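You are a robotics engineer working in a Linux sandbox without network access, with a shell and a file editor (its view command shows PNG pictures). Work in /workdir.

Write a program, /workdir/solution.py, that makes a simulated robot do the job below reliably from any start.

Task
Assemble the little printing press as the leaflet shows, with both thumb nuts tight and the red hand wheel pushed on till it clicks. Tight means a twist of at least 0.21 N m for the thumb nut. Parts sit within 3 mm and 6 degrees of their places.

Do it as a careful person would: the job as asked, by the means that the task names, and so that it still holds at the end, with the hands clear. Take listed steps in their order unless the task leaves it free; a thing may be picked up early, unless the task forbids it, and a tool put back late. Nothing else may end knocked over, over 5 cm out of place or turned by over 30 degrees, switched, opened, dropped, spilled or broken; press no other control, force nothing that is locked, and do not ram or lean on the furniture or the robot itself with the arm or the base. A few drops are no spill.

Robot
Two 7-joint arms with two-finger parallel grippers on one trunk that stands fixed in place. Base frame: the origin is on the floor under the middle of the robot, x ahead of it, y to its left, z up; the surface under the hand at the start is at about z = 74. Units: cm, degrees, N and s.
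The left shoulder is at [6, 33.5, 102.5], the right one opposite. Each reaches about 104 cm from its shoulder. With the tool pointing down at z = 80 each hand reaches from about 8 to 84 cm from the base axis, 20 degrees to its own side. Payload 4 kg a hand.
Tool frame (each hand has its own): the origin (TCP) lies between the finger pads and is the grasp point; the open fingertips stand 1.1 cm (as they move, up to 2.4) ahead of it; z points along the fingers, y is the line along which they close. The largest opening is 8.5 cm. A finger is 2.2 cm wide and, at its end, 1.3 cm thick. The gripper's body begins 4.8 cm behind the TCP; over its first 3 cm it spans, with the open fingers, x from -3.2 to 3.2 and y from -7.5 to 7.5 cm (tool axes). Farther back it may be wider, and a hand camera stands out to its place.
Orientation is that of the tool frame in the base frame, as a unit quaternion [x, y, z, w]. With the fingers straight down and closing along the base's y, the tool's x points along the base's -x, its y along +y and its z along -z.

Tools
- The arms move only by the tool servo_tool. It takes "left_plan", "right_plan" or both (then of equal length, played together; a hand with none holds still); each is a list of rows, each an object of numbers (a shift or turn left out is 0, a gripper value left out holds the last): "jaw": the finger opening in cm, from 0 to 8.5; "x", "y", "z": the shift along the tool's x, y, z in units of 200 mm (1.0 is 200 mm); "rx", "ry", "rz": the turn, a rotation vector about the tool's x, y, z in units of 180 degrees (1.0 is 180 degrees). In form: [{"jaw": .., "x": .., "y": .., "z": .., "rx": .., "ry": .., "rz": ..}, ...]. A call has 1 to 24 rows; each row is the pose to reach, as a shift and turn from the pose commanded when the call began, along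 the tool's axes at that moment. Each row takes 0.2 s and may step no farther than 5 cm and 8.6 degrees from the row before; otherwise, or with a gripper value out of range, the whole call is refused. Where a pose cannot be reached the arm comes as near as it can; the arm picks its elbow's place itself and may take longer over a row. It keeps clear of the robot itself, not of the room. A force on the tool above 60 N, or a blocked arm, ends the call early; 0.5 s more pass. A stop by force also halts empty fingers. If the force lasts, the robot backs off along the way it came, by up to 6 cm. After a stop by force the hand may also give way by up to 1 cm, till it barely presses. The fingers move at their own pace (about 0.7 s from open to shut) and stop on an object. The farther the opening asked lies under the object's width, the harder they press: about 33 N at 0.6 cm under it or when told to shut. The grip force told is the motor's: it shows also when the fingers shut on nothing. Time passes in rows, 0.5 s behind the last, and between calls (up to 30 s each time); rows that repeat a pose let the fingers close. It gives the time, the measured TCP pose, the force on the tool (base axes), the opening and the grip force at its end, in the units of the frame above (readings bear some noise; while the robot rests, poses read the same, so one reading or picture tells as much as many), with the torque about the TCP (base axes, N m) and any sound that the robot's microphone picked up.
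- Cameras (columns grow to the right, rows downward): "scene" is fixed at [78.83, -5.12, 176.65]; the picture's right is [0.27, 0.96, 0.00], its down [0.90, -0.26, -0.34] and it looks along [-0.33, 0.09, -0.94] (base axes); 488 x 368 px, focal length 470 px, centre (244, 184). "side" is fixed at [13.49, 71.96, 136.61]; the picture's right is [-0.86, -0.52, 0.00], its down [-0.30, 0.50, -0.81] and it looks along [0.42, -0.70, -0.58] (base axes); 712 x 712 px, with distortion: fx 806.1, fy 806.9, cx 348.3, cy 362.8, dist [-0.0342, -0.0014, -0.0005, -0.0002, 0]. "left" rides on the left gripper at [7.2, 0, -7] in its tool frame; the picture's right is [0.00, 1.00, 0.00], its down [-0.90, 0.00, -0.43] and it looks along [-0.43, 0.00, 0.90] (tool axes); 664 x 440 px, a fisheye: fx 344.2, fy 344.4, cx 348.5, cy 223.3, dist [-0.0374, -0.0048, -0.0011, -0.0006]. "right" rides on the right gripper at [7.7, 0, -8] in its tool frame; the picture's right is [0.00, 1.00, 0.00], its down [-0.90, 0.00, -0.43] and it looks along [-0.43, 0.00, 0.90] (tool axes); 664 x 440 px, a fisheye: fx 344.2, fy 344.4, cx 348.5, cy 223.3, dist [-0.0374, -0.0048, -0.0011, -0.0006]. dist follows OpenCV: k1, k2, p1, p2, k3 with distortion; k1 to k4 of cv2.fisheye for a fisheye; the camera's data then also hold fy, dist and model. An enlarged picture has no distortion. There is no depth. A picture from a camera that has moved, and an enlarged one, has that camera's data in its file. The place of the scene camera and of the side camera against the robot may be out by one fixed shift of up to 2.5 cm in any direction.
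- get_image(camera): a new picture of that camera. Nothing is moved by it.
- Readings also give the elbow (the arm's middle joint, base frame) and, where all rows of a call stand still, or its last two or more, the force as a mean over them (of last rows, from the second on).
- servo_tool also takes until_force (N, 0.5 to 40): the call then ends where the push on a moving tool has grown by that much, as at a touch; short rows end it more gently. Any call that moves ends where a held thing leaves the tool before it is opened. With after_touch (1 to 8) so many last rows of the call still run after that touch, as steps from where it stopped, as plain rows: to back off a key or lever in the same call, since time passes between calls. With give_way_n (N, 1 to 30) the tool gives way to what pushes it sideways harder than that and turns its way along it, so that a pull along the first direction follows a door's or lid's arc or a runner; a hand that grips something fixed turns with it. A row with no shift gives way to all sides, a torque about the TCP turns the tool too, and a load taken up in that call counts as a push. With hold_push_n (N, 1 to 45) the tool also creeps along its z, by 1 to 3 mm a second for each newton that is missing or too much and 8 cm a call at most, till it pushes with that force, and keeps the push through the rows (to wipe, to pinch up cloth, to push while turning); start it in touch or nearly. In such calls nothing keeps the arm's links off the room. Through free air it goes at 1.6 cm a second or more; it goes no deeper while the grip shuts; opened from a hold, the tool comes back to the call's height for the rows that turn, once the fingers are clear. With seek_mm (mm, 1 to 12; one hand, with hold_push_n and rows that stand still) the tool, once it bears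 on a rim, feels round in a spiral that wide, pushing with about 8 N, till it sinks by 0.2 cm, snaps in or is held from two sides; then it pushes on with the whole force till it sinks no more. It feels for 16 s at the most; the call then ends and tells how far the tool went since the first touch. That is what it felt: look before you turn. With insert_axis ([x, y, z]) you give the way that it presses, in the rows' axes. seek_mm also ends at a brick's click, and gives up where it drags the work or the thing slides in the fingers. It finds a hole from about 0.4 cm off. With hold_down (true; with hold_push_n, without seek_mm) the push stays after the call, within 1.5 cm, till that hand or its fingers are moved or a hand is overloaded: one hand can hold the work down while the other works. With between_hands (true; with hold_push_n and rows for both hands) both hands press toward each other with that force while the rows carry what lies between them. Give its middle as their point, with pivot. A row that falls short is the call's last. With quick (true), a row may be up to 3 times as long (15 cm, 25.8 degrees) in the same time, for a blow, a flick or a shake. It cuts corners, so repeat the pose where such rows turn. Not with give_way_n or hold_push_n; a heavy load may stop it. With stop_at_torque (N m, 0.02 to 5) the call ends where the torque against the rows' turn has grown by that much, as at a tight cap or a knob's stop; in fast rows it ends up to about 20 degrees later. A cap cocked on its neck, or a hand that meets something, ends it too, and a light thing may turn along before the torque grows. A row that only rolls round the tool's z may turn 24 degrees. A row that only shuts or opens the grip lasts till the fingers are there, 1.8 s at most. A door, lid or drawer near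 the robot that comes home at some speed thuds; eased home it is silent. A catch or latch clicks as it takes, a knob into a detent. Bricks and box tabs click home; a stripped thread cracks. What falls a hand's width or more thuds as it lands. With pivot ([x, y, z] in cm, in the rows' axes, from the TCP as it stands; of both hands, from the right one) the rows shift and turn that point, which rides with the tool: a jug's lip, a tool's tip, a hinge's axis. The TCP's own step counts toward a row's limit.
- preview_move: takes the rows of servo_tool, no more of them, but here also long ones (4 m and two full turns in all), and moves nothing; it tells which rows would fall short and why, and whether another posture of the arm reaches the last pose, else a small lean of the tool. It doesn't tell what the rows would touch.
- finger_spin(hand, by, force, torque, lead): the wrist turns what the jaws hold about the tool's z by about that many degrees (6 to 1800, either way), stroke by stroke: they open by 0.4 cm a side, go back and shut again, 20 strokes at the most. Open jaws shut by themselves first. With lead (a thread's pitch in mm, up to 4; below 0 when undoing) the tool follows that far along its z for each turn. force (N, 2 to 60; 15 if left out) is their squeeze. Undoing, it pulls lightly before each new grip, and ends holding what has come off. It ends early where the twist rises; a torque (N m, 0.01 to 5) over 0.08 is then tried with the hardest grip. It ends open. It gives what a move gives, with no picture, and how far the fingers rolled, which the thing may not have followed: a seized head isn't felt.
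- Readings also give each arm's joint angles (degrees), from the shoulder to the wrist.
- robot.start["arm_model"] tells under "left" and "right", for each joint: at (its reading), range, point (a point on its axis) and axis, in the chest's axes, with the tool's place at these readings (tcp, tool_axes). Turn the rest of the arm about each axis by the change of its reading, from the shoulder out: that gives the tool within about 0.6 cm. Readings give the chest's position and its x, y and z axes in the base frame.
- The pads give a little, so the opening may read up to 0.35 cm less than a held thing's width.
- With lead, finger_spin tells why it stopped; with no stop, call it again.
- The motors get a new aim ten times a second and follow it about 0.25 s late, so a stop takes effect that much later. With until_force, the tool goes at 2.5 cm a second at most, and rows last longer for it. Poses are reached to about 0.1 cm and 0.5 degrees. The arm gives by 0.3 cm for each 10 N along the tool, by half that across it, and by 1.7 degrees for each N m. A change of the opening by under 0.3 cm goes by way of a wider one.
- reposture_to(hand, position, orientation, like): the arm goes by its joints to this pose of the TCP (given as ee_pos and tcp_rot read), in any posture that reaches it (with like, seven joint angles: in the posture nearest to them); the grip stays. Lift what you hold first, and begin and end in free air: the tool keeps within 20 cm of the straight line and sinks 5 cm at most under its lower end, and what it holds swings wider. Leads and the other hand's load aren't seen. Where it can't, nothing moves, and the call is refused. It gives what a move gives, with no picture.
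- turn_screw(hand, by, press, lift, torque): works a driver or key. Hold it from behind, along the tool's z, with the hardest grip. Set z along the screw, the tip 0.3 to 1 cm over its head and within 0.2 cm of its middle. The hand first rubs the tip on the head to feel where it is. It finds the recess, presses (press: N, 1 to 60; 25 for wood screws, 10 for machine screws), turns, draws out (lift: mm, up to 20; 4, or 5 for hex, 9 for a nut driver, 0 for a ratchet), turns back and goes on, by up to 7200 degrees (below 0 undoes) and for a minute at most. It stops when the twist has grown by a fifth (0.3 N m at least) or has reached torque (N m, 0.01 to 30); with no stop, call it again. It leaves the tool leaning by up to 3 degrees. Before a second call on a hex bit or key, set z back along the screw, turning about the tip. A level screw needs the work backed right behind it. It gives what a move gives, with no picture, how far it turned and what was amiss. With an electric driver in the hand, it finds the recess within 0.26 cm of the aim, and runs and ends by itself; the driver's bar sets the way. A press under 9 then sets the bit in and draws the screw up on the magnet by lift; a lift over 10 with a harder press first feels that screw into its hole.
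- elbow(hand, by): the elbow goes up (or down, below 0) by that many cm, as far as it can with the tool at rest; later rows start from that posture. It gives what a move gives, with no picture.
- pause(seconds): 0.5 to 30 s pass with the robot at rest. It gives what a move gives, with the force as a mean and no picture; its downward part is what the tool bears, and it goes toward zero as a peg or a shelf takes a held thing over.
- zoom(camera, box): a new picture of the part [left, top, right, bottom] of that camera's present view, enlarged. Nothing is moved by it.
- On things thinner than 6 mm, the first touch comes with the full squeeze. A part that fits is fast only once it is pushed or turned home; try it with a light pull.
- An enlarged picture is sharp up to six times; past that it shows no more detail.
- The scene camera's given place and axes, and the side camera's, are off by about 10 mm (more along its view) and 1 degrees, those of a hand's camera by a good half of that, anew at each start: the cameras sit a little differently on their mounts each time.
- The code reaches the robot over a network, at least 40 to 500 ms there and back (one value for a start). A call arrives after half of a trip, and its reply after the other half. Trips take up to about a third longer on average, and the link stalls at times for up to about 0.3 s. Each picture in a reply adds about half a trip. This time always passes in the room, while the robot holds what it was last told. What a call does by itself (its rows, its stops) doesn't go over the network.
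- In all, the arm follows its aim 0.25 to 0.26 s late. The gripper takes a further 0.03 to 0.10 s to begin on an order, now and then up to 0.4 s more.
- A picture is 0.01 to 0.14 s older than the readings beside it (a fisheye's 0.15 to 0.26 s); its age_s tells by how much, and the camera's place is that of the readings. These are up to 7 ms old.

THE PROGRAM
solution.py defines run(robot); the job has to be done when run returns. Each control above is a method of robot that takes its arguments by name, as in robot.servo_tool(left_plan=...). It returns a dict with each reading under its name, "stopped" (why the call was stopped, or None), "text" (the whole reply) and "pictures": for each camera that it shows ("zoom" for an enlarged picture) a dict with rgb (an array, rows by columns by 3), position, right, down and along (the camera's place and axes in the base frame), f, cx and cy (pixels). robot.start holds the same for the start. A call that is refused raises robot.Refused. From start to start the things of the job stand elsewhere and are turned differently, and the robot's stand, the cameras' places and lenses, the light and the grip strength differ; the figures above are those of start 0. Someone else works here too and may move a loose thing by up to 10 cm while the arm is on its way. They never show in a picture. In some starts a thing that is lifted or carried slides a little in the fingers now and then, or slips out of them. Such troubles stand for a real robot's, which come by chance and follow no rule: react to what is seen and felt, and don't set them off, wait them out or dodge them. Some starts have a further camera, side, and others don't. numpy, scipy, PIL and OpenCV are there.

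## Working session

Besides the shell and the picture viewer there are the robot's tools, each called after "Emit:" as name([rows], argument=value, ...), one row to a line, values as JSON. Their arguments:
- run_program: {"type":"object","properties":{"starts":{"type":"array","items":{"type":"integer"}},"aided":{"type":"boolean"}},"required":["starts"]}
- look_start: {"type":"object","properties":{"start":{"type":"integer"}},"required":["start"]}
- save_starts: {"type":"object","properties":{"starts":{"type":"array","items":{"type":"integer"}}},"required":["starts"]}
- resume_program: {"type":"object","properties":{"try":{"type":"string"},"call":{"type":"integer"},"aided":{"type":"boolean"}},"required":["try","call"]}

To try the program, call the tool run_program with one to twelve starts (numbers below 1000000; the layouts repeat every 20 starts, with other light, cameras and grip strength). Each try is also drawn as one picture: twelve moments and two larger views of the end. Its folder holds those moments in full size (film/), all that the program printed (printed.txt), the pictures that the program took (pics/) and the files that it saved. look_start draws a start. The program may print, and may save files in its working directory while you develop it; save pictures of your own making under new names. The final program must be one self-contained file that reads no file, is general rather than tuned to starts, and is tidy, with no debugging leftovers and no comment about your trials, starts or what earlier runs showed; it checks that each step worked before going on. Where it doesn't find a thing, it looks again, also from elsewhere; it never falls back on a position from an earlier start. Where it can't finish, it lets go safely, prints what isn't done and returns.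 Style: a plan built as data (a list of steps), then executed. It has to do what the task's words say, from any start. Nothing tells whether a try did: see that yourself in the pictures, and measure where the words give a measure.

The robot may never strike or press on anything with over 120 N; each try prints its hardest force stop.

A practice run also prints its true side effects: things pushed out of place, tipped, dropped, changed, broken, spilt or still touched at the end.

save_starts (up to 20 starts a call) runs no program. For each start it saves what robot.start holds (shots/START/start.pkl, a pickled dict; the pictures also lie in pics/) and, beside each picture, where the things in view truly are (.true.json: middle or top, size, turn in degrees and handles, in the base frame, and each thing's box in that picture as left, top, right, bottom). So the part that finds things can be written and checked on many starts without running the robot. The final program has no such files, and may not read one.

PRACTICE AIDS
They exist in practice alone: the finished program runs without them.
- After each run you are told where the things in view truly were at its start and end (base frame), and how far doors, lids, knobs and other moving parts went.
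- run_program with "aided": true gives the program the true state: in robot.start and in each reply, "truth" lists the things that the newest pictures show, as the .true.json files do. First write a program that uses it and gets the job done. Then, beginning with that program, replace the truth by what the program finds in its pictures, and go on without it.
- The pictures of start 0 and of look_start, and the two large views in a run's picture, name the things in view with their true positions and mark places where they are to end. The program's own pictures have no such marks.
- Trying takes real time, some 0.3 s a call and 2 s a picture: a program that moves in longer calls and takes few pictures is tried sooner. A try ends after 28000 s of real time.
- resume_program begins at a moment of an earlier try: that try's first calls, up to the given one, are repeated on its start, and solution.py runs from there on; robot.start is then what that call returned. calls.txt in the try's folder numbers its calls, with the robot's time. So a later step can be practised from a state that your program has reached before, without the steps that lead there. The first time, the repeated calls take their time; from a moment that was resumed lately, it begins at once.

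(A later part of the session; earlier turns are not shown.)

Emit:
run_program(starts=[400,401,402,403,404,407,410,412,415,419,417,409])

```text
start 400: the program ran to its end; ended at 1523 s after 743 calls; force stops 0; side effects: none; picture: runs/030_start400/film.png
truly, at the start (base frame, cm): steel roller middle [48.2, 17.0, 76.6], turned -90.0 degrees; rubber roller middle [47.0, -17.0, 76.8], turned -90.0 degrees; press bed middle [57.0, 37.6, 75.1], turned 83.0 degrees; fern printing block middle [40.9, 5.7, 75.3], turned 87.0 degrees; brass bearing middle [62.7, -2.6, 75.4], turned -170.0 degrees; brass bearing middle [66.6, -5.7, 75.4], turned 23.0 degrees; top plate middle [63.7, -26.9, 75.1], turned 0.0 degrees; thumb nut middle [71.4, 29.0, 74.9], turned -129.0 degrees; thumb nut middle [45.0, -39.8, 74.9], turned -16.0 degrees; red hand wheel middle [44.6, -24.9, 77.9], turned -90.0 degrees; hand press frame middle [50.2, 0.0, 80.8], turned -90.0 degrees; beige project board middle [54.2, 0.0, 75.4], turned -90.0 degrees; printing press leaflet middle [81.2, 0.0, 87.3], turned -90.0 degrees
truly, at the end (base frame, cm): steel roller middle [50.3, 0.0, 77.3], turned -90.0 degrees; rubber roller middle [49.0, 0.0, 82.2], turned -90.0 degrees; press bed middle [50.1, 0.1, 79.3], turned -90.0 degrees; fern printing block middle [50.0, -5.6, 80.1], turned -90.0 degrees; brass bearing middle [54.4, 0.0, 83.6], turned -90.0 degrees; brass bearing middle [46.0, 0.1, 83.6], turned -90.0 degrees; top plate middle [50.2, 0.0, 84.9], turned 90.0 degrees; thumb nut middle [46.0, -2.0, 86.3], turned -154.0 degrees; thumb nut middle [54.4, 2.0, 86.3], turned -53.0 degrees; red hand wheel middle [43.0, 0.0, 82.2], turned -90.0 degrees
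Trying again to slide the near bearing in: the right arm was stopped: stopped in row 22 (right hand): the held thing left the tool; the commanded pose is now the measured one.
Trying again to set the top plate on the studs: the top plate has moved.
Trying again to set the top plate on the studs: the top plate has slipped out of the fingers.
The thumb nut bears a twist of 0.34 N m.
The thumb nut bears a twist of 0.34 N m.
The press is assembled.

start 401: the program ran to its end; ended at 1429 s after 715 calls; force stops 0; side effects: none; picture: runs/030_start401/film.png
truly, at the start (base frame, cm): steel roller middle [38.2, 7.0, 76.6], turned -90.0 degrees; rubber roller middle [37.0, -27.0, 76.8], turned -90.0 degrees; press bed middle [40.7, 30.2, 75.1], turned 98.0 degrees; fern printing block middle [53.1, 8.5, 75.3], turned -7.0 degrees; brass bearing middle [40.7, 12.7, 75.4], turned -61.0 degrees; brass bearing middle [51.4, -12.2, 75.4], turned -42.0 degrees; top plate middle [46.0, -34.6, 75.1], turned 84.0 degrees; thumb nut middle [56.0, 0.6, 75.4], turned -32.0 degrees; thumb nut middle [51.0, -20.5, 75.4], turned -10.0 degrees; red hand wheel middle [34.6, -34.9, 77.9], turned -90.0 degrees; hand press frame middle [40.2, -10.0, 80.8], turned -90.0 degrees; beige project board middle [44.2, -10.0, 75.4], turned -90.0 degrees; printing press leaflet middle [71.6, -7.9, 87.3], turned -91.0 degrees
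truly, at the end (base frame, cm): steel roller middle [40.1, -10.0, 77.3], turned -90.0 degrees; rubber roller middle [39.1, -10.0, 82.2], turned -90.0 degrees; press bed middle [40.2, -10.1, 79.3], turned -90.0 degrees; fern printing block middle [40.3, -15.7, 80.1], turned -90.0 degrees; brass bearing middle [36.0, -10.0, 83.6], turned -90.0 degrees; brass bearing middle [44.4, -10.0, 83.6], turned -90.0 degrees; top plate middle [40.1, -10.0, 84.9], turned 90.0 degrees; thumb nut middle [36.0, -12.0, 86.3], turned -44.0 degrees; thumb nut middle [44.4, -8.0, 86.3], turned -41.0 degrees; red hand wheel middle [33.0, -10.0, 82.2], turned -90.0 degrees
Trying again to set the fern block in the bed: the left arm was stopped: stopped in row 18 (left hand): the held thing left the tool; the commanded pose is now the measured one.
Trying again to slide the near bearing in: the bearing has slipped out of the fingers.
Trying again to slide the near bearing in: the left arm was stopped: stopped in row 1 (left hand): the held thing left the tool; the commanded pose is now the measured one.
The thumb nut bears a twist of 0.28 N m.
Trying again to screw the near thumb nut tight: the thumb nut has moved.
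The thumb nut bears a twist of 0.31 N m.
The press is assembled.

start 402: the program ran to its end; ended at 1339 s after 673 calls; force stops 0; side effects: none; picture: runs/030_start402/film.png
truly, at the start (base frame, cm): steel roller middle [38.2, 17.0, 76.6], turned -90.0 degrees; rubber roller middle [37.0, -17.0, 76.8], turned -90.0 degrees; press bed middle [58.0, 33.1, 75.1], turned -52.0 degrees; fern printing block middle [50.4, 6.7, 75.3], turned -57.0 degrees; brass bearing middle [58.8, 0.6, 75.4], turned -62.0 degrees; brass bearing middle [30.2, -26.0, 75.4], turned 31.0 degrees; top plate middle [53.8, -28.9, 75.1], turned 102.0 degrees; thumb nut middle [36.5, 34.4, 75.4], turned 16.0 degrees; thumb nut middle [43.6, -36.3, 75.4], turned -158.0 degrees; red hand wheel middle [34.6, -24.9, 77.9], turned -90.0 degrees; hand press frame middle [40.2, 0.0, 80.8], turned -90.0 degrees; beige project board middle [44.2, 0.0, 75.4], turned -90.0 degrees; printing press leaflet middle [71.5, -1.2, 87.3], turned -90.0 degrees
truly, at the end (base frame, cm): steel roller middle [40.2, 0.0, 77.3], turned -90.0 degrees; rubber roller middle [39.1, 0.0, 82.2], turned -90.0 degrees; press bed middle [40.2, 0.0, 79.3], turned -90.0 degrees; fern printing block middle [40.2, -5.5, 80.1], turned -90.0 degrees; brass bearing middle [44.4, 0.0, 83.6], turned -90.0 degrees; brass bearing middle [36.0, 0.0, 83.6], turned 90.0 degrees; top plate middle [40.1, 0.1, 84.9], turned 90.0 degrees; thumb nut middle [36.0, -2.0, 86.3], turned -9.0 degrees; thumb nut middle [44.4, 2.0, 86.3], turned 173.0 degrees; red hand wheel middle [33.0, 0.0, 82.2], turned -90.0 degrees
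Trying again to set the fern block in the bed: the left arm was stopped: stopped in row 6 (left hand): the force on the tool changed by as much as was asked; the commanded pose now lies on the row's line, as far along as the tool got.
Trying again to slide the far bearing in: the left arm was stopped: stopped in row 4 (left hand): the held thing left the tool; the commanded pose is now the measured one.
The thumb nut bears a twist of 0.32 N m.
The thumb nut bears a twist of 0.38 N m.
The press is assembled.

start 403: the program ran to its end; ended at 1566 s after 682 calls; force stops 0; side effects: none; picture: runs/030_start403/film.png
truly, at the start (base frame, cm): steel roller middle [43.2, 22.0, 76.6], turned -90.0 degrees; rubber roller middle [42.0, -12.0, 76.8], turned -90.0 degrees; press bed middle [60.2, 29.0, 75.1], turned -90.0 degrees; fern printing block middle [53.0, 31.9, 75.3], turned 150.0 degrees; brass bearing middle [57.4, 8.2, 75.4], turned -163.0 degrees; brass bearing middle [56.1, 3.2, 75.4], turned -117.0 degrees; top plate middle [49.2, -26.2, 75.1], turned 145.0 degrees; thumb nut middle [56.2, 42.3, 75.4], turned -171.0 degrees; thumb nut middle [52.9, -15.0, 75.4], turned -8.0 degrees; red hand wheel middle [39.6, -19.9, 77.9], turned -90.0 degrees; hand press frame middle [45.2, 5.0, 80.8], turned -90.0 degrees; beige project board middle [49.2, 5.0, 75.4], turned -90.0 degrees; printing press leaflet middle [76.2, 5.0, 87.3], turned -90.0 degrees
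truly, at the end (base frame, cm): steel roller middle [45.2, 5.0, 77.3], turned -90.0 degrees; rubber roller middle [44.1, 5.0, 82.2], turned -90.0 degrees; press bed middle [45.1, 5.1, 79.3], turned -90.0 degrees; fern printing block middle [45.2, -0.5, 80.1], turned -91.0 degrees; brass bearing middle [49.4, 5.0, 83.6], turned -90.0 degrees; brass bearing middle [41.0, 5.1, 83.6], turned -90.0 degrees; top plate middle [45.3, 5.1, 84.9], turned 90.0 degrees; thumb nut middle [49.4, 7.0, 86.3], turned 147.0 degrees; thumb nut middle [41.0, 3.0, 86.3], turned -42.0 degrees; red hand wheel middle [38.0, 5.0, 82.2], turned -90.0 degrees
Trying again to slide the near bearing in: the bearing has moved.
The thumb nut bears a twist of 0.35 N m.
The thumb nut bears a twist of 0.34 N m.
The press is assembled.

start 404: the program ran to its end; ended at 1400 s after 614 calls; force stops 0; side effects: none; picture: runs/030_start404/film.png
truly, at the start (base frame, cm): steel roller middle [38.2, 17.0, 76.6], turned -90.0 degrees; rubber roller middle [37.0, -17.0, 76.8], turned -90.0 degrees; press bed middle [48.5, 35.0, 75.1], turned -104.0 degrees; fern printing block middle [56.0, 13.0, 75.3], turned -179.0 degrees; brass bearing middle [30.5, 4.9, 75.4], turned -147.0 degrees; brass bearing middle [38.1, -34.6, 75.4], turned -171.0 degrees; top plate middle [48.5, -37.8, 75.1], turned -171.0 degrees; thumb nut middle [64.1, 28.9, 74.8], turned -108.0 degrees; thumb nut middle [48.1, -17.7, 75.4], turned 101.0 degrees; red hand wheel middle [34.6, -24.9, 77.9], turned -90.0 degrees; hand press frame middle [40.2, 0.0, 80.8], turned -90.0 degrees; beige project board middle [44.2, 0.0, 75.4], turned -90.0 degrees; printing press leaflet middle [71.7, -0.1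, 87.3], turned -89.0 degrees
truly, at the end (base frame, cm): steel roller middle [40.2, 0.0, 77.3], turned -90.0 degrees; rubber roller middle [39.1, 0.0, 82.2], turned -90.0 degrees; press bed middle [40.1, 0.0, 79.3], turned -90.0 degrees; fern printing block middle [40.1, -5.6, 80.1], turned -90.0 degrees; brass bearing middle [36.0, 0.0, 83.6], turned -90.0 degrees; brass bearing middle [44.4, 0.0, 83.6], turned -90.0 degrees; top plate middle [40.2, 0.0, 84.9], turned -90.0 degrees; thumb nut middle [44.4, 2.0, 86.3], turned -131.0 degrees; thumb nut middle [36.0, -2.0, 86.3], turned 86.0 degrees; red hand wheel middle [33.0, 0.0, 82.2], turned -90.0 degrees
The thumb nut bears a twist of 0.30 N m.
The thumb nut bears a twist of 0.32 N m.
The press is assembled.

start 407: the program ran to its end; ended at 1569 s after 678 calls; force stops 0; side effects: none; picture: runs/030_start407/film.png
truly, at the start (base frame, cm): steel roller middle [33.2, 12.0, 76.6], turned -90.0 degrees; rubber roller middle [32.0, -22.0, 76.8], turned -90.0 degrees; press bed middle [49.1, 29.2, 75.1], turned 85.0 degrees; fern printing block middle [25.9, 20.4, 75.3], turned -54.0 degrees; brass bearing middle [28.0, 33.1, 75.4], turned 52.0 degrees; brass bearing middle [28.8, -35.7, 75.4], turned -13.0 degrees; top plate middle [48.0, -18.4, 75.1], turned -100.0 degrees; thumb nut middle [52.8, -2.4, 75.4], turned 137.0 degrees; thumb nut middle [41.9, -35.6, 75.4], turned -63.0 degrees; red hand wheel middle [29.6, -30.0, 77.9], turned -90.0 degrees; printing press leaflet middle [66.2, -5.0, 87.3], turned -90.0 degrees; hand press frame middle [35.2, -5.0, 80.8], turned -90.0 degrees; beige project board middle [39.2, -5.0, 75.4], turned -90.0 degrees
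truly, at the end (base frame, cm): steel roller middle [35.2, -5.0, 77.3], turned -90.0 degrees; rubber roller middle [34.1, -5.0, 82.2], turned -90.0 degrees; press bed middle [35.2, -4.8, 79.3], turned -90.0 degrees; fern printing block middle [35.2, -10.5, 80.1], turned -90.0 degrees; brass bearing middle [39.5, -5.0, 83.6], turned 90.0 degrees; brass bearing middle [31.1, -5.0, 83.6], turned -90.0 degrees; top plate middle [35.2, -5.0, 84.9], turned -90.0 degrees; thumb nut middle [31.0, -7.0, 86.3], turned 108.0 degrees; thumb nut middle [39.4, -3.0, 86.3], turned -110.0 degrees; red hand wheel middle [28.1, -5.0, 82.2], turned -90.0 degrees
Trying again to set the fern block in the bed: the fern block has moved.
Trying again to slide the near bearing in: the bearing was laid down to be taken anew.
The thumb nut bears a twist of 0.33 N m.
The thumb nut bears a twist of 0.33 N m.
The press is assembled.

start 410: the program ran to its end; ended at 903 s after 572 calls; force stops 0; side effects: hp bridge is still touched; picture: runs/030_start410/film.png
truly, at the start (base frame, cm): steel roller middle [43.2, 22.0, 76.6], turned -90.0 degrees; rubber roller middle [42.0, -12.0, 76.8], turned -90.0 degrees; press bed middle [58.1, 26.4, 75.1], turned -57.0 degrees; fern printing block middle [46.0, 41.1, 75.3], turned -11.0 degrees; brass bearing middle [34.6, 16.1, 75.4], turned -44.0 degrees; brass bearing middle [58.5, -6.7, 75.4], turned -179.0 degrees; top plate middle [52.4, -21.3, 75.1], turned 102.0 degrees; thumb nut middle [52.4, 42.2, 75.4], turned 22.0 degrees; thumb nut middle [36.7, -30.1, 75.4], turned -39.0 degrees; red hand wheel middle [39.6, -20.0, 77.9], turned -90.0 degrees; hand press frame middle [45.2, 5.0, 80.8], turned -90.0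 degrees; beige project board middle [49.2, 5.0, 75.4], turned -90.0 degrees; printing press leaflet middle [76.2, 5.0, 87.3], turned -90.0 degrees
truly, at the end (base frame, cm): steel roller middle [45.1, 4.9, 77.3], turned -90.0 degrees; rubber roller middle [44.1, 5.0, 82.2], turned -90.0 degrees; press bed middle [45.2, 5.2, 79.3], turned -90.0 degrees; fern printing block middle [45.2, -0.5, 80.1], turned -90.0 degrees; brass bearing middle [40.9, 5.0, 83.6], turned -90.0 degrees; brass bearing middle [49.4, 5.0, 83.6], turned 90.0 degrees; top plate middle [57.0, -26.9, 77.5], turned -179.0 degrees; thumb nut middle [52.4, 42.2, 75.4], turned 22.0 degrees; thumb nut middle [36.7, -30.1, 75.4], turned -39.0 degrees; red hand wheel middle [39.6, -20.0, 77.8], turned -90.0 degrees; beige project board middle [49.2, 5.0, 75.4], turned -90.0 degrees; hand press frame middle [45.2, 5.0, 80.8], turned -90.0 degrees; printing press leaflet middle [76.2, 5.0, 87.3], turned -90.0 degrees
s on the row's line, as far along as the tool got.
Trying again to set the top plate on the studs: the right arm was stopped: stopped in row 5 (right hand): the force on the tool changed by as much as was asked; the commanded pose now lies on the row's line, as far along as the tool got.
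Trying again to set the top plate on the studs: the right arm was stopped: stopped in row 5 (right hand): the force on the tool changed by as much as was asked; the commanded pose now lies on the row's line, as far along as the tool got.
Trying again to set the top plate on the studs: the right arm was stopped: stopped in row 4 (right hand): the force on the tool changed by as much as was asked; the commanded pose now lies on the row's line, as far along as the tool got.
Trying again to set the top plate on the studs: the right arm was stopped: stopped in row 4 (right hand): the force on the tool changed by as much as was asked; the commanded pose now lies on the row's line, as far along as the tool got.
Trying again to set the top plate on the studs: the right arm was stopped: stopped in row 5 (right hand): the force on the tool changed by as much as was asked; the commanded pose now lies on the row's line, as far along as the tool got.
Trying again to set the top plate on the studs: the right arm was stopped: stopped in row 5 (right hand): the force on the tool changed by as much as was asked; the commanded pose now lies on the row's line, as far along as the tool got.
Giving up: 16 tries to set the top plate on the studs have failed.
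Trying again to take the hands away: the right arm was stopped: stopped in row 4 (right hand): the force on the tool changed by as much as was asked; the commanded pose now lies on the row's line, as far along as the tool got.
Trying again to take the hands away: the right arm was stopped: stopped in row 5 (right hand): the force on the tool changed by as much as was asked; the commanded pose now lies on the row's line, as far along as the tool got.
Trying again to take the hands away: the right arm was stopped: stopped in row 5 (right hand): the force on the tool changed by as much as was asked; the commanded pose now lies on the row's line, as far along as the tool got.
Giving up: 3 tries to take the hands away have failed.
Not done: set the top plate on the studs; screw the far thumb nut tight; screw the near thumb nut tight; push the hand wheel on; see that the bed has stayed in its place; see that the fern block has stayed in the bed.

start 412: the program ran to its end; ended at 1253 s after 601 calls; force stops 0; side effects: none; picture: runs/030_start412/film.png
truly, at the start (base frame, cm): steel roller middle [43.2, 22.0, 76.6], turned -90.0 degrees; rubber roller middle [42.0, -12.0, 76.8], turned -90.0 degrees; press bed middle [54.8, 31.4, 75.1], turned -90.0 degrees; fern printing block middle [33.7, 20.6, 75.3], turned 25.0 degrees; brass bearing middle [63.9, 24.0, 75.4], turned 135.0 degrees; brass bearing middle [50.9, -9.6, 75.4], turned -110.0 degrees; top plate middle [57.6, -24.1, 75.1], turned 155.0 degrees; thumb nut middle [58.0, 14.7, 75.4], turned 49.0 degrees; thumb nut middle [43.1, -34.8, 75.2], turned 150.0 degrees; red hand wheel middle [39.6, -20.0, 77.9], turned -90.0 degrees; hand press frame middle [45.2, 5.0, 80.8],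 turned -90.0 degrees; beige project board middle [49.2, 5.0, 75.4], turned -90.0 degrees
truly, at the end (base frame, cm): steel roller middle [45.2, 5.0, 77.3], turned -90.0 degrees; rubber roller middle [44.1, 5.0, 82.2], turned -90.0 degrees; press bed middle [45.1, 5.0, 79.3], turned -90.0 degrees; fern printing block middle [45.1, -0.5, 80.1], turned -90.0 degrees; brass bearing middle [41.1, 5.0, 83.6], turned 90.0 degrees; brass bearing middle [49.5, 5.0, 83.6], turned -90.0 degrees; top plate middle [45.3, 5.0, 84.9], turned 90.0 degrees; thumb nut middle [49.4, 7.0, 86.3], turned 26.0 degrees; thumb nut middle [41.0, 3.0, 86.3], turned 102.0 degrees; red hand wheel middle [38.0, 5.0, 82.2], turned -90.0 degrees
The thumb nut bears a twist of 0.28 N m.
The thumb nut bears a twist of 0.30 N m.
The press is assembled.

start 415: the program ran to its end; ended at 1273 s after 631 calls; force stops 0; side effects: none; picture: runs/030_start415/film.png
truly, at the start (base frame, cm): steel roller middle [43.2, 17.0, 76.6], turned -90.0 degrees; rubber roller middle [42.0, -17.0, 76.8], turned -90.0 degrees; press bed middle [59.7, 27.7, 75.1], turned -17.0 degrees; fern printing block middle [53.2, 36.6, 75.3], turned 79.0 degrees; brass bearing middle [57.5, 9.4, 75.4], turned -28.0 degrees; brass bearing middle [47.7, -21.8, 75.4], turned -170.0 degrees; top plate middle [62.7, -28.3, 75.1], turned 14.0 degrees; thumb nut middle [41.1, 36.9, 75.4], turned 0.0 degrees; thumb nut middle [34.7, -6.4, 75.4], turned -71.0 degrees; red hand wheel middle [39.6, -24.9, 77.9], turned -90.0 degrees; hand press frame middle [45.2, 0.0, 80.8], turned -90.0 degrees; beige project board middle [49.2, 0.0, 75.4], turned -90.0 degrees; printing press leaflet middle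 [76.2, 0.0, 87.3], turned -90.0 degrees
truly, at the end (base frame, cm): steel roller middle [45.3, 0.1, 77.3], turned -90.0 degrees; rubber roller middle [44.1, 0.0, 82.2], turned -90.0 degrees; press bed middle [45.2, 0.0, 79.3], turned -90.0 degrees; fern printing block middle [45.2, -5.6, 80.1], turned -90.0 degrees; brass bearing middle [49.5, 0.0, 83.6], turned -90.0 degrees; brass bearing middle [41.1, 0.0, 83.6], turned -90.0 degrees; top plate middle [45.3, 0.0, 84.9], turned 90.0 degrees; thumb nut middle [49.4, 2.0, 86.3], turned -10.0 degrees; thumb nut middle [41.0, -2.0, 86.3], turned -101.0 degrees; red hand wheel middle [38.1, 0.0, 82.2], turned -90.0 degrees
The thumb nut bears a twist of 0.33 N m.
The thumb nut bears a twist of 0.33 N m.
The press is assembled.

start 419: the program ran to its end; ended at 1613 s after 636 calls; force stops 0; side effects: none; picture: runs/030_start419/film.png
truly, at the start (base frame, cm): steel roller middle [33.2, 12.0, 76.6], turned -90.0 degrees; rubber roller middle [32.0, -22.0, 76.8], turned -90.0 degrees; press bed middle [49.9, 14.9, 75.1], turned 98.0 degrees; fern printing block middle [28.0, 27.3, 75.3], turned 147.0 degrees; brass bearing middle [27.3, 20.7, 75.4], turned -112.0 degrees; brass bearing middle [53.5, -12.1, 75.4], turned -166.0 degrees; top plate middle [47.6, -22.2, 75.1], turned 102.0 degrees; thumb nut middle [38.5, 33.8, 75.4], turned 17.0 degrees; thumb nut middle [36.7, -40.4, 75.4], turned 165.0 degrees; red hand wheel middle [29.6, -30.0, 77.9], turned -90.0 degrees; hand press frame middle [35.2, -5.0, 80.8], turned -90.0 degrees; printing press leaflet middle [66.2, -5.0, 87.3], turned -90.0 degrees; beige project board middle [39.2, -5.0, 75.4], turned -90.0 degrees
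truly, at the end (base frame, cm): steel roller middle [35.2, -5.0, 77.3], turned -90.0 degrees; rubber roller middle [34.0, -5.0, 82.2], turned -90.0 degrees; press bed middle [35.3, -5.0, 79.3], turned -90.0 degrees; fern printing block middle [35.2, -10.6, 80.1], turned -90.0 degrees; brass bearing middle [39.4, -5.0, 83.6], turned -90.0 degrees; brass bearing middle [31.0, -5.0, 83.6], turned -90.0 degrees; top plate middle [35.2, -5.1, 84.9], turned 90.0 degrees; thumb nut middle [39.4, -3.0, 86.3], turned -12.0 degrees; thumb nut middle [31.0, -7.0, 86.3], turned 138.0 degrees; red hand wheel middle [28.0, -5.0, 82.2], turned -90.0 degrees
The thumb nut bears a twist of 0.33 N m.
The thumb nut bears a twist of 0.28 N m.
The press is assembled.

start 417: the program ran to its end; ended at 2019 s after 994 calls; force stops 0; side effects: none; picture: runs/030_start417/film.png
truly, at the start (base frame, cm): steel roller middle [43.2, 12.0, 76.6], turned -90.0 degrees; rubber roller middle [42.0, -22.0, 76.8], turned -90.0 degrees; press bed middle [57.6, 28.2, 75.1], turned 75.0 degrees; fern printing block middle [42.6, 26.0, 75.3], turned -112.0 degrees; brass bearing middle [47.9, 40.9, 74.8], turned -144.0 degrees; brass bearing middle [33.9, -28.8, 75.4], turned -110.0 degrees; top plate middle [54.7, -41.4, 75.1], turned 66.0 degrees; thumb nut middle [34.7, 10.7, 75.4], turned 171.0 degrees; thumb nut middle [35.8, -14.5, 75.4], turned -165.0 degrees; red hand wheel middle [39.6, -29.9, 77.9], turned -90.0 degrees; hand press frame middle [45.2, -5.0, 80.8], turned -90.0 degrees; beige project board middle [49.2, -5.0, 75.4], turned -90.0 degrees; printing press leaflet middle [76.2, -5.0, 87.3], turned -90.0 degrees
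truly, at the end (base frame, cm): steel roller middle [45.2, -5.0, 77.3], turned -90.0 degrees; rubber roller middle [44.1, -5.0, 82.2], turned -90.0 degrees; press bed middle [45.2, -4.9, 79.3], turned -90.0 degrees; fern printing block middle [45.2, -10.5, 80.1], turned -90.0 degrees; brass bearing middle [49.4, -5.0, 83.6], turned 90.0 degrees; brass bearing middle [41.0, -5.0, 83.6], turned -90.0 degrees; top plate middle [45.1, -5.1, 84.9], turned 90.0 degrees; thumb nut middle [41.0, -7.0, 86.3], turned 103.0 degrees; thumb nut middle [49.4, -3.0, 86.3], turned 134.0 degrees; red hand wheel middle [38.0, -5.0, 82.2], turned -90.0 degrees
Trying again to slide the far bearing in: the left arm was stopped: stopped in row 3 (left hand): the held thing left the tool; the commanded pose is now the measured one.
Trying again to slide the far bearing in: the bearing was laid down to be taken anew.
Trying again to slide the near bearing in: the right arm was stopped: stopped in row 6 (right hand): the force on the tool changed by as much as was asked; the commanded pose now lies on the row's line, as far along as the tool got.
Trying again to slide the near bearing in: the bearing has slipped out of the fingers.
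Trying again to slide the near bearing in: the right arm was stopped: stopped in row 5 (right hand): the force on the tool changed by as much as was asked; the commanded pose now lies on the row's line, as far along as the tool got.
Trying again to slide the near bearing in: the right arm was stopped: stopped in row 6 (right hand): the force on the tool changed by as much as was asked; the commanded pose now lies on the row's line, as far along as the tool got.
Trying again to slide the near bearing in: the bearing has moved.
Trying again to slide the near bearing in: the bearing has slipped out of the fingers.
Trying again to slide the near bearing in: the bearing was laid down to be taken anew.
Trying again to slide the near bearing in: the right arm was stopped: stopped in row 8 (right hand): the held thing left the tool; the commanded pose is now the measured one.
Trying again to slide the near bearing in: the right arm was stopped: stopped in row 2 (right hand): the held thing left the tool; the commanded pose is now the measured one.
Trying again to slide the near bearing in: the bearing was laid down to be taken anew.
Trying again to set the top plate on the studs: the right arm was stopped: stopped in row 10 (right hand): the held thing left the tool; the commanded pose is now the measured one.
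The thumb nut bears a twist of 0.37 N m.
The thumb nut bears a twist of 0.40 N m.
The press is assembled.

start 409: the program ran to its end; ended at 1430 s after 675 calls; force stops 0; side effects: none; picture: runs/030_start409/film.png
truly, at the start (base frame, cm): steel roller middle [43.2, 22.0, 76.6], turned -90.0 degrees; rubber roller middle [42.0, -12.0, 76.8], turned -90.0 degrees; press bed middle [60.2, 29.0, 75.1], turned -90.0 degrees; fern printing block middle [37.2, 33.1, 75.3], turned 83.0 degrees; brass bearing middle [66.2, 31.9, 75.0], turned -62.0 degrees; brass bearing middle [56.5, -3.8, 75.4], turned 119.0 degrees; top plate middle [59.8, -21.1, 75.1], turned 150.0 degrees; thumb nut middle [51.1, 41.5, 75.4], turned -128.0 degrees; thumb nut middle [40.7, -32.8, 75.4], turned -104.0 degrees; red hand wheel middle [39.6, -19.9, 77.9], turned -90.0 degrees; hand press frame middle [45.2, 5.0, 80.8], turned -90.0 degrees; beige project board middle [49.2, 5.0, 75.4], turned -90.0 degrees
truly, at the end (base frame, cm): steel roller middle [45.1, 4.9, 77.3], turned -90.0 degrees; rubber roller middle [44.1, 5.0, 82.2], turned -90.0 degrees; press bed middle [45.1, 5.0, 79.3], turned -90.0 degrees; fern printing block middle [45.1, -0.6, 80.1], turned -91.0 degrees; brass bearing middle [41.0, 5.0, 83.6], turned -90.0 degrees; brass bearing middle [49.4, 5.0, 83.6], turned 90.0 degrees; top plate middle [45.1, 5.0, 84.9], turned 90.0 degrees; thumb nut middle [49.4, 7.0, 86.3], turned -160.0 degrees; thumb nut middle [41.0, 3.0, 86.3], turned 170.0 degrees; red hand wheel middle [38.0, 5.0, 82.2], turned -90.0 degrees
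Trying again to lay the bed on the steel roller: the press bed has moved.
Trying again to slide the near bearing in: the bearing was laid down to be taken anew.
The thumb nut bears a twist of 0.28 N m.
The thumb nut bears a twist of 0.33 N m.
The press is assembled.
```

```bash
cd /workdir; ls runs/030_start410 runs/030_start410/film; ls runs/030_start410/pics | wc -l; cut -c1-200 runs/030_start410/printed.txt; head -c 1500 runs/030_start410/calls.txt
```

```text
runs/030_start410:
calls.txt
film
film.png
pics
printed.txt
solution.py

runs/030_start410/film:
00_0s.png
01_49s.png
02_88s.png
03_120s.png
04_174s.png
05_246s.png
06_372s.png
07_487s.png
08_605s.png
09_675s.png
10_792s.png
11_903s.png
274
Trying again to slide the far bearing in: the right arm was stopped: stopped in row 22 (right hand): the held thing left the tool; the commanded pose is now the measured one.
Trying again to set the top plate on the studs: the right arm was stopped: stopped in row 16 (right hand): the held thing left the tool; the commanded pose is now the measured one.
Trying again to set the top plate on the studs: the right arm was stopped: stopped in row 5 (right hand): the force on the tool changed by as much as was asked; the commanded pose now lies on the row'
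Trying again to set the top plate on the studs: the top plate cannot be made out in the fingers.
Trying again to set the top plate on the studs: the right arm was stopped: stopped in row 5 (right hand): the force on the tool changed by as much as was asked; the commanded pose now lies on the row'
Trying again to set the top plate on the studs: the right arm was stopped: stopped in row 4 (right hand): the force on the tool changed by as much as was asked; the commanded pose now lies on the row'
Trying again to set the top plate on the studs: the right arm was stopped: stopped in row 4 (right hand): the force on the tool changed by as much as was asked; the commanded pose now lies on the row'
Trying again to set the top plate on the studs: the right arm was stopped: stopped in row 4 (right hand): the force on the tool changed by as much as was asked; the commanded pose now lies on the row'
Trying again to set the top plate on the studs: the right arm was stopped: stopped in row 4 (right hand): the force on the tool changed by as much as was asked; the commanded pose now lies on the row'
Trying again to set the top plate on the studs: the right arm was stopped: stopped in row 4 (right hand): the force on the tool changed by as much as was asked; the commanded pose now lies on the row'
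Trying again to set the top plate on the studs: the right arm was stopped: stopped in row 5 (right hand): the force on the tool changed by as much as was asked; the commanded pose now lies on the row'
Trying again to set the top plate on the studs: the right arm was stopped: stopped in row 5 (right hand): the force on the tool changed by as much as was asked; the commanded pose now lies on the row'
Trying again to set the top plate on the studs: the right arm was stopped: stopped in row 5 (right hand): the force on the tool changed by as much as was asked; the commanded pose now lies on the row'
Trying again to set the top plate on the studs: the right arm was stopped: stopped in row 4 (right hand): the force on the tool changed by as much as was asked; the commanded pose now lies on the row'
Trying again to set the top plate on the studs: the right arm was stopped: stopped in row 4 (right hand): the force on the tool changed by as much as was asked; the commanded pose now lies on the row'
Trying again to set the top plate on the studs: the right arm was stopped: stopped in row 5 (right hand): the force on the tool changed by as much as was asked; the commanded pose now lies on the row'
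Trying again to set the top plate on the studs: the right arm was stopped: stopped in row 5 (right hand): the force on the tool changed by as much as was asked; the commanded pose now lies on the row'
Giving up: 16 tries to set the top plate on the studs have failed.
Trying again to take the hands away: the right arm was stopped: stopped in row 4 (right hand): the force on the tool changed by as much as was asked; the commanded pose now lies on the row's line, as 
Trying again to take the hands away: the right arm was stopped: stopped in row 5 (right hand): the force on the tool changed by as much as was asked; the commanded pose now lies on the row's line, as 
Trying again to take the hands away: the right arm was stopped: stopped in row 5 (right hand): the force on the tool changed by as much as was asked; the commanded pose now lies on the row's line, as 
Giving up: 3 tries to take the hands away have failed.
Not done: set the top plate on the studs; screw the far thumb nut tight; screw the near thumb nut tight; push the hand wheel on; see that the bed has stayed in its place; see that the fern block has s
1 1.1 s servo_tool
2 8.0 s reposture_to
3 9.0 s servo_tool
4 15.6 s reposture_to
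5 18.9 s servo_tool
6 20.0 s pause
7 20.2 s get_image
8 22.6 s servo_tool
9 23.6 s servo_tool
10 24.7 s pause
11 24.9 s get_image
12 25.9 s servo_tool
13 34.7 s reposture_to
14 38.0 s servo_tool
15 39.2 s pause
16 39.4 s get_image
17 42.3 s servo_tool
18 43.5 s pause
19 43.6 s get_image
20 49.2 s servo_tool
21 50.1 s servo_tool
22 51.3 s pause
23 51.4 s zoom
24 54.2 s servo_tool
25 55.1 s servo_tool
26 56.3 s pause
27 56.5 s zoom
28 60.1 s servo_tool
29 61.2 s pause
30 61.4 s zoom
31 64.9 s servo_tool
32 66.1 s pause
33 66.4 s zoom
34 70.5 s servo_tool
35 74.4 s reposture_to
36 77.9 s servo_tool
37 79.1 s pause
38 79.2 s zoom
39 82.5 s servo_tool
40 83.7 s pause
41 83.9 s zoom
42 88.2 s servo_tool
43 89.4 s pause
44 89.6 s zoom
45 93.2 s servo_tool
46 94.4 s pause
47 94.5 s zoom
48 98.9 s servo_tool
49 102.4 s reposture_to
50 103.6 s pause
51 103.8 s get_image
52 105.3 s pause
53 105.5 s get_image
54 109.1 s servo_tool
55 110.3 s pause
56 110.4 s zoom
57 110.7 s get_image
58 112.4 s servo_tool
59 113.3 s servo_tool
60 114.6 s pause
61 114.8 s zoom
62 115.1 s get_image
63 119.5 s servo_tool
64 120.4 s servo_tool
65 121.4 s servo_tool
66 122.2 s servo_tool
67 123.4 s pause
68 123.6 s zoom
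69 125.6 s servo_tool
70 127.3 s servo_tool
71 128.6 s servo_tool
72 130.5 s servo_tool
73 131.7 s pause
74 131.8 s zoom
75 136.0 s servo_tool
76 138.3 s servo_tool
77 140.2 s servo_tool
78 141.4 s pause
79 141.5 
```

View /workdir/runs/030_start410/film.png

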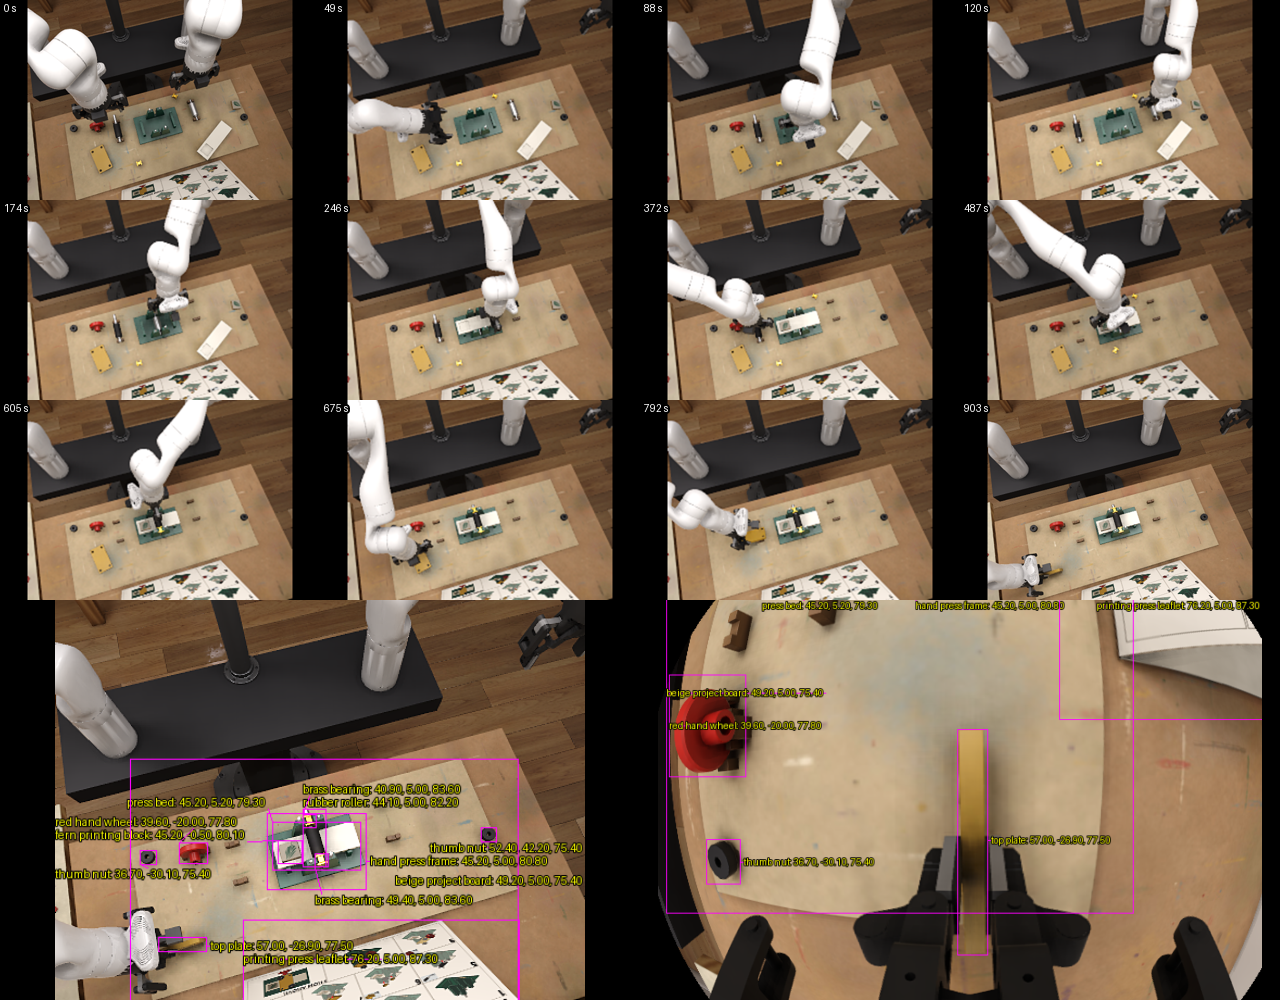

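```bash
cd /workdir && cat dev/pics.py; awk '$2>655 && $2<830' runs/030_start410/calls.txt | tr '\n' ';'; ls runs/030_start410/pics | tail -30 | tr '\n' ' '
```

```text
# pics.py run start first last [kind] [cols] [size] : contact sheet of a try's pictures
import sys,glob,cv2,numpy as np,os,json
d=f'/workdir/runs/{sys.argv[1]}_start{sys.argv[2]}'; a,b=int(sys.argv[3]),int(sys.argv[4]); kind=sys.argv[5] if len(sys.argv)>5 else 'zoom'
cols=int(sys.argv[6]) if len(sys.argv)>6 else 8; S=int(sys.argv[7]) if len(sys.argv)>7 else 160
ims=[]
for f in sorted(glob.glob(d+'/pics/*.png')):
    n=os.path.basename(f)
    if a<=int(n.split('_')[0])<=b and any(k in n for k in kind.split(',')):
        im=cv2.imread(f); k=S/max(im.shape[:2]); im=cv2.resize(im,None,fx=k,fy=k,interpolation=cv2.INTER_AREA); t=np.zeros((S,S,3),np.uint8); t[:im.shape[0],:im.shape[1]]=im[:S,:S]
        cv2.putText(t,n[:-4],(2,12),0,.42,(0,0,0),3); cv2.putText(t,n[:-4],(2,12),0,.42,(0,255,255),1); ims.append(t)
while len(ims)%cols: ims.append(np.zeros((S,S,3),np.uint8))
cv2.imwrite('/tmp/m.png',np.vstack([np.hstack(ims[i:i+cols]) for i in range(0,len(ims),cols)])); print(len(ims))
433 659.4 s servo_tool;434 660.2 s servo_tool;435 661.3 s servo_tool;436 662.2 s servo_tool;437 663.0 s servo_tool;438 663.9 s servo_tool;439 664.8 s servo_tool;440 666.0 s pause;441 666.1 s zoom;442 668.2 s servo_tool;443 669.9 s servo_tool;444 671.7 s servo_tool;445 673.6 s servo_tool;446 674.9 s pause;447 675.0 s zoom;448 676.2 s servo_tool;449 680.0 s servo_tool;450 681.7 s pause;451 684.7 s servo_tool;452 685.6 s servo_tool;453 686.7 s pause;454 686.9 s zoom;455 687.1 s get_image;456 689.2 s servo_tool;457 690.1 s servo_tool;458 691.2 s pause;459 691.4 s zoom;460 691.7 s get_image;461 697.2 s servo_tool;462 706.2 s reposture_to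;463 707.4 s pause;464 707.6 s get_image;465 710.3 s servo_tool;466 711.3 s servo_tool;467 712.5 s pause;468 712.6 s zoom;469 712.9 s get_image;470 714.6 s servo_tool;471 715.8 s pause;472 715.9 s zoom;473 716.2 s get_image;474 725.7 s servo_tool;475 726.9 s pause;476 727.0 s zoom;477 727.3 s get_image;478 728.8 s servo_tool;479 729.6 s servo_tool;480 730.8 s pause;481 731.0 s zoom;482 731.3 s get_image;483 740.1 s servo_tool;484 741.3 s pause;485 741.5 s zoom;486 741.8 s get_image;487 743.5 s servo_tool;488 744.3 s servo_tool;489 745.5 s pause;490 745.7 s zoom;491 746.0 s get_image;492 758.8 s servo_tool;493 759.9 s servo_tool;494 761.1 s pause;495 761.2 s zoom;496 763.2 s servo_tool;497 765.5 s servo_tool;498 766.4 s servo_tool;499 767.4 s servo_tool;500 769.1 s pause;501 770.3 s servo_tool;502 771.7 s servo_tool;503 772.9 s pause;504 773.0 s zoom;505 773.3 s get_image;506 774.8 s servo_tool;507 776.0 s pause;508 776.1 s zoom;509 776.4 s get_image;510 791.5 s servo_tool;511 792.6 s servo_tool;512 793.7 s servo_tool;513 794.5 s servo_tool;514 795.4 s servo_tool;515 796.5 s pause;516 796.7 s zoom;517 798.8 s servo_tool;518 800.4 s servo_tool;519 801.7 s servo_tool;520 803.6 s servo_tool;521 804.7 s pause;522 804.9 s zoom;523 808.4 s pause;524 811.3 s servo_tool;525 813.7 s servo_tool;526 815.4 s servo_tool;527 817.0 s pause;528 820.2 s servo_tool;529 821.7 s servo_tool;530 823.4 s pause;531 825.7 s servo_tool;532 827.3 s servo_tool;533 828.9 s pause;519_zoom.json 519_zoom.png 520_right.json 520_right.png 524_zoom.json 524_zoom.png 525_right.json 525_right.png 528_zoom.json 528_zoom.png 529_right.json 529_right.png 534_zoom.json 534_zoom.png 535_right.json 535_right.png 539_zoom.json 539_zoom.png 548_zoom.json 548_zoom.png 549_right.json 549_right.png 552_zoom.json 552_zoom.png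 553_right.json 553_right.png 561_zoom.json 561_zoom.png 567_zoom.json 567_zoom.png 
```

```bash
cd /workdir && python3 dev/pics.py 030 410 470 570 zoom 6 210
```

```text
18
```

View /tmp/m.png

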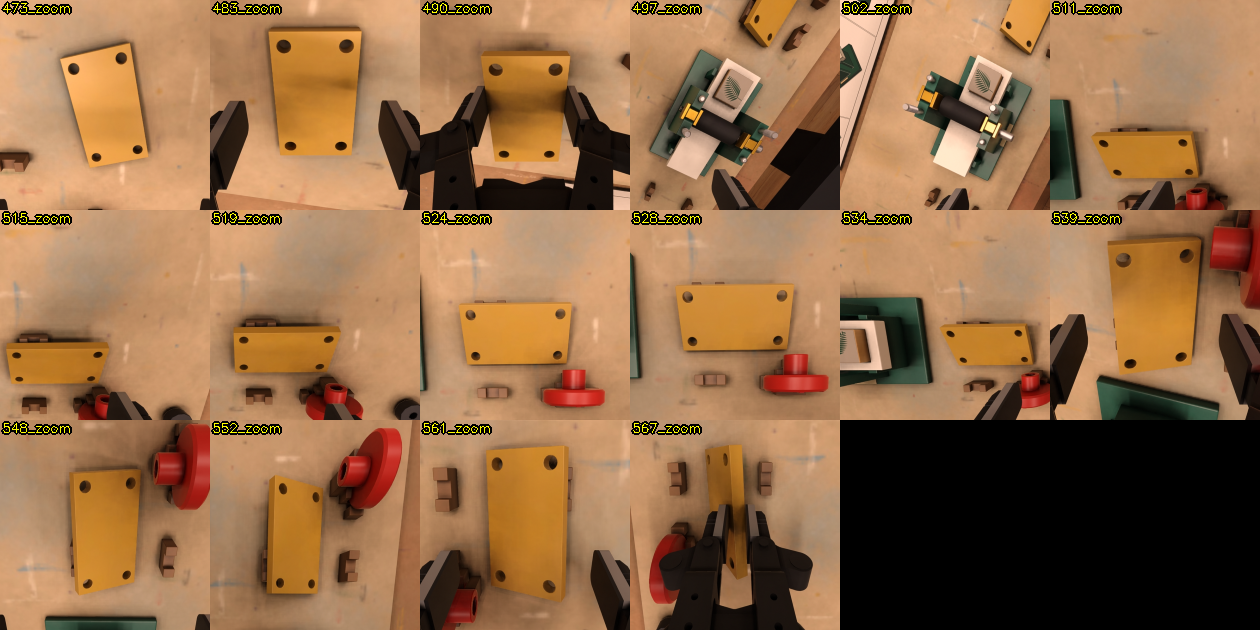

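```bash
cd /workdir && cat dev/ed.py; grep -n -A32 '^class Hold' src/f_job.py; grep -n -A20 'def measure_hold' src/f_job.py; grep -n -A62 'def lay_down' src/f_job.py
```

```text
def sub(fn, old, new, count=1):
    fn='/workdir/src/'+fn if not fn.startswith('/') else fn
    s=open(fn).read(); assert old in s, (fn, old[:60]); open(fn,'w').write(s.replace(old,new,count))
def between(fn, a, b, new):
    fn='/workdir/src/'+fn
    s=open(fn).read(); i=s.index(a); j=s.index(b,i+1) if b else len(s); open(fn,'w').write(s[:i]+new+s[j:])
44:class Hold:
45-    """A part in the fingers, with its pose in the tool's axes."""
46-    part: Part
47-    arm: Arm
48-    width: float
49-    inside: np.ndarray
50-    chances: int                # how many more times seating it may be tried with this hold
51-    frame_checked: bool = False
52-
53-    @property
54-    def pose(self):
55-        return self.arm.pose @ self.inside
56-
57-    @property
58-    def lost(self):
59-        return self.arm.gap < 0.5
60-
61-    def slid(self, aside=0.0, out=0.0, pitch=0.0, roll=0.0):
62-        """The part's pose in the tool's axes if it has slid and turned between the fingertips."""
63-        tips = shift(z=fingertip(self.width))
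64-        return shift(aside, 0, out) @ tips @ turn("y", pitch) @ turn("x", roll) @ inv(tips) @ self.inside
65-
66-    @property
67-    def points(self):
68-        """Points of the hand and of the part in it, which may sag."""
69-        load = np.r_[self.part.shape.points, self.part.shape.corners]
70-        return np.vstack([hand_points(self.width), *(apply(self.slid(pitch=sag), load) for sag in (-8, 8))])
71-
72-
73-class Assembler(Bench):
74-    """Fetches the parts and fits them."""
75-
76-    def __init__(self, robot):
209:    def measure_hold(self):
210-        """Measures where the part lies in the fingers, in which it may have slid."""
211-        hold = self.hold
212-        part, arm = hold.part, hold.arm
213-        view = arm.look(hold.pose[:3, 3], part.shape.radius + 1.2)
214-        if hold.lost:
215-            raise Setback(f"the {part.name} has slipped out of the fingers")
216-        guesses = [view.tool @ hold.slid(*slide) for slide in SLIDES]
217-        T, score = best_fit(part.shape, guesses, [view], (0.3, 0.3, 1, 3, 1, 3), 0.25, view.tool[:3, :3])
218-        inside = part.unrolled(inv(view.tool) @ T, hold.inside)
219-        note("in hand", inside[:3, 3], "moved", (inside - hold.inside)[:3, 3], np.degrees(rotvec(inside @ inv(hold.inside))), score, arm.gap) #DBG
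220-        if score < 0.4:
221-            hold.chances = 0
222-            raise Setback(f"the {part.name} cannot be made out in the fingers")
223-        hold.inside = inside
224-
225-    def bring(self, step):
226-        """Carries the held part to just before its place; gives the tool's pose for having it seated."""
227-        hold = self.hold
228-        arm = hold.arm
229-        self.use(arm)
437:    def lay_down(self):
438-        """Lays the held part gently on the board."""
439-        hold = self.hold
440-        arm = hold.arm
441-        self.use(arm)
442-        for tool in self.lay_poses():
443-            way = self.way_round(arm, shift(z=2) @ tool, hold.points)
444-            if way:
445-                arm.travel(way.legs[:2])
446-                arm.travel([route(arm.pose, shift(z=2) @ tool, 0.5)], until_force=8)
447-                arm.move(shift(z=-0.5) @ tool, 0.12, until_force=4)
448-                note("laid", hold.pose[:3, 3], tilt(hold.pose[:3, 2]), (arm.pose - tool)[:3, 3], tilt(-arm.pose[:3, 2])) #DBG
449-                return self.let_go()
450-        raise Setback(f"there is no room to lay the {hold.part.name} down")
451-
452-    def attempt(self, step):
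453-        """Takes a step on from wherever it stands."""
454-        finish = getattr(self, step.finish)
455-        if self.reference is None:
456-            self.reference = self.overview()
457-        if self.hold and self.hold.lost:
458-            self.last_seen, self.hold, self.lost = self.hold.pose[:3, 3], None, True
459-        if self.doubtful and not self.hold:
460-            self.find_frame(self.active)
461-            if step.carrier:
462-                self.review(step.carrier)
463-            self.doubtful = False
464-        if not step.action:
465-            return self.review(step)
466-        if not self.hold:
467-            found = self.locate(step.part, self.last_seen, self.lost)
468-            self.last_seen, self.lost = found.pose[:3, 3], False
469-            if self.remaining(step, found.pose) < step.enough:
470-                return finish(step, found.pose)
471-            self.pick(step, found)
472-        if not self.hold.chances:
473-            self.lay_down()
474-            raise Setback(f"the {step.part.name} was laid down to be taken anew")
475-        self.hold.chances -= 1
476-        try:
477-            left_at = getattr(self, step.action)(step)
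478-        except Setback:
479-            self.doubtful = True
480-            raise
481-        return finish(step, left_at)
482-
483-    def persist(self, words, action, tries=3):
484-        """Does something, trying again after each setback once things have come to rest."""
485-        for _ in range(tries):
486-            try:
487-                return action()
488-            except self.setbacks as setback:
489-                print(f"Trying again to {words}: {setback}.")
490-                note("SETBACK", setback, [arm.pose[:3, 3] for arm in self.arms if arm is self.active]) #DBG
491-                self.arms[0].command("pause", seconds=1)
492-        raise DeadEnd(f"{tries} tries to {words} have failed")
493-
494-    def carry_out(self, step):
495-        """Does one step of the plan, to the point where it has been checked."""
496-        self.last_seen, self.tried, self.reference = None, [], None
497-        self.persist(step.words, lambda: self.attempt(step), tries=16)
498-
499-    def stand_clear(self):
```

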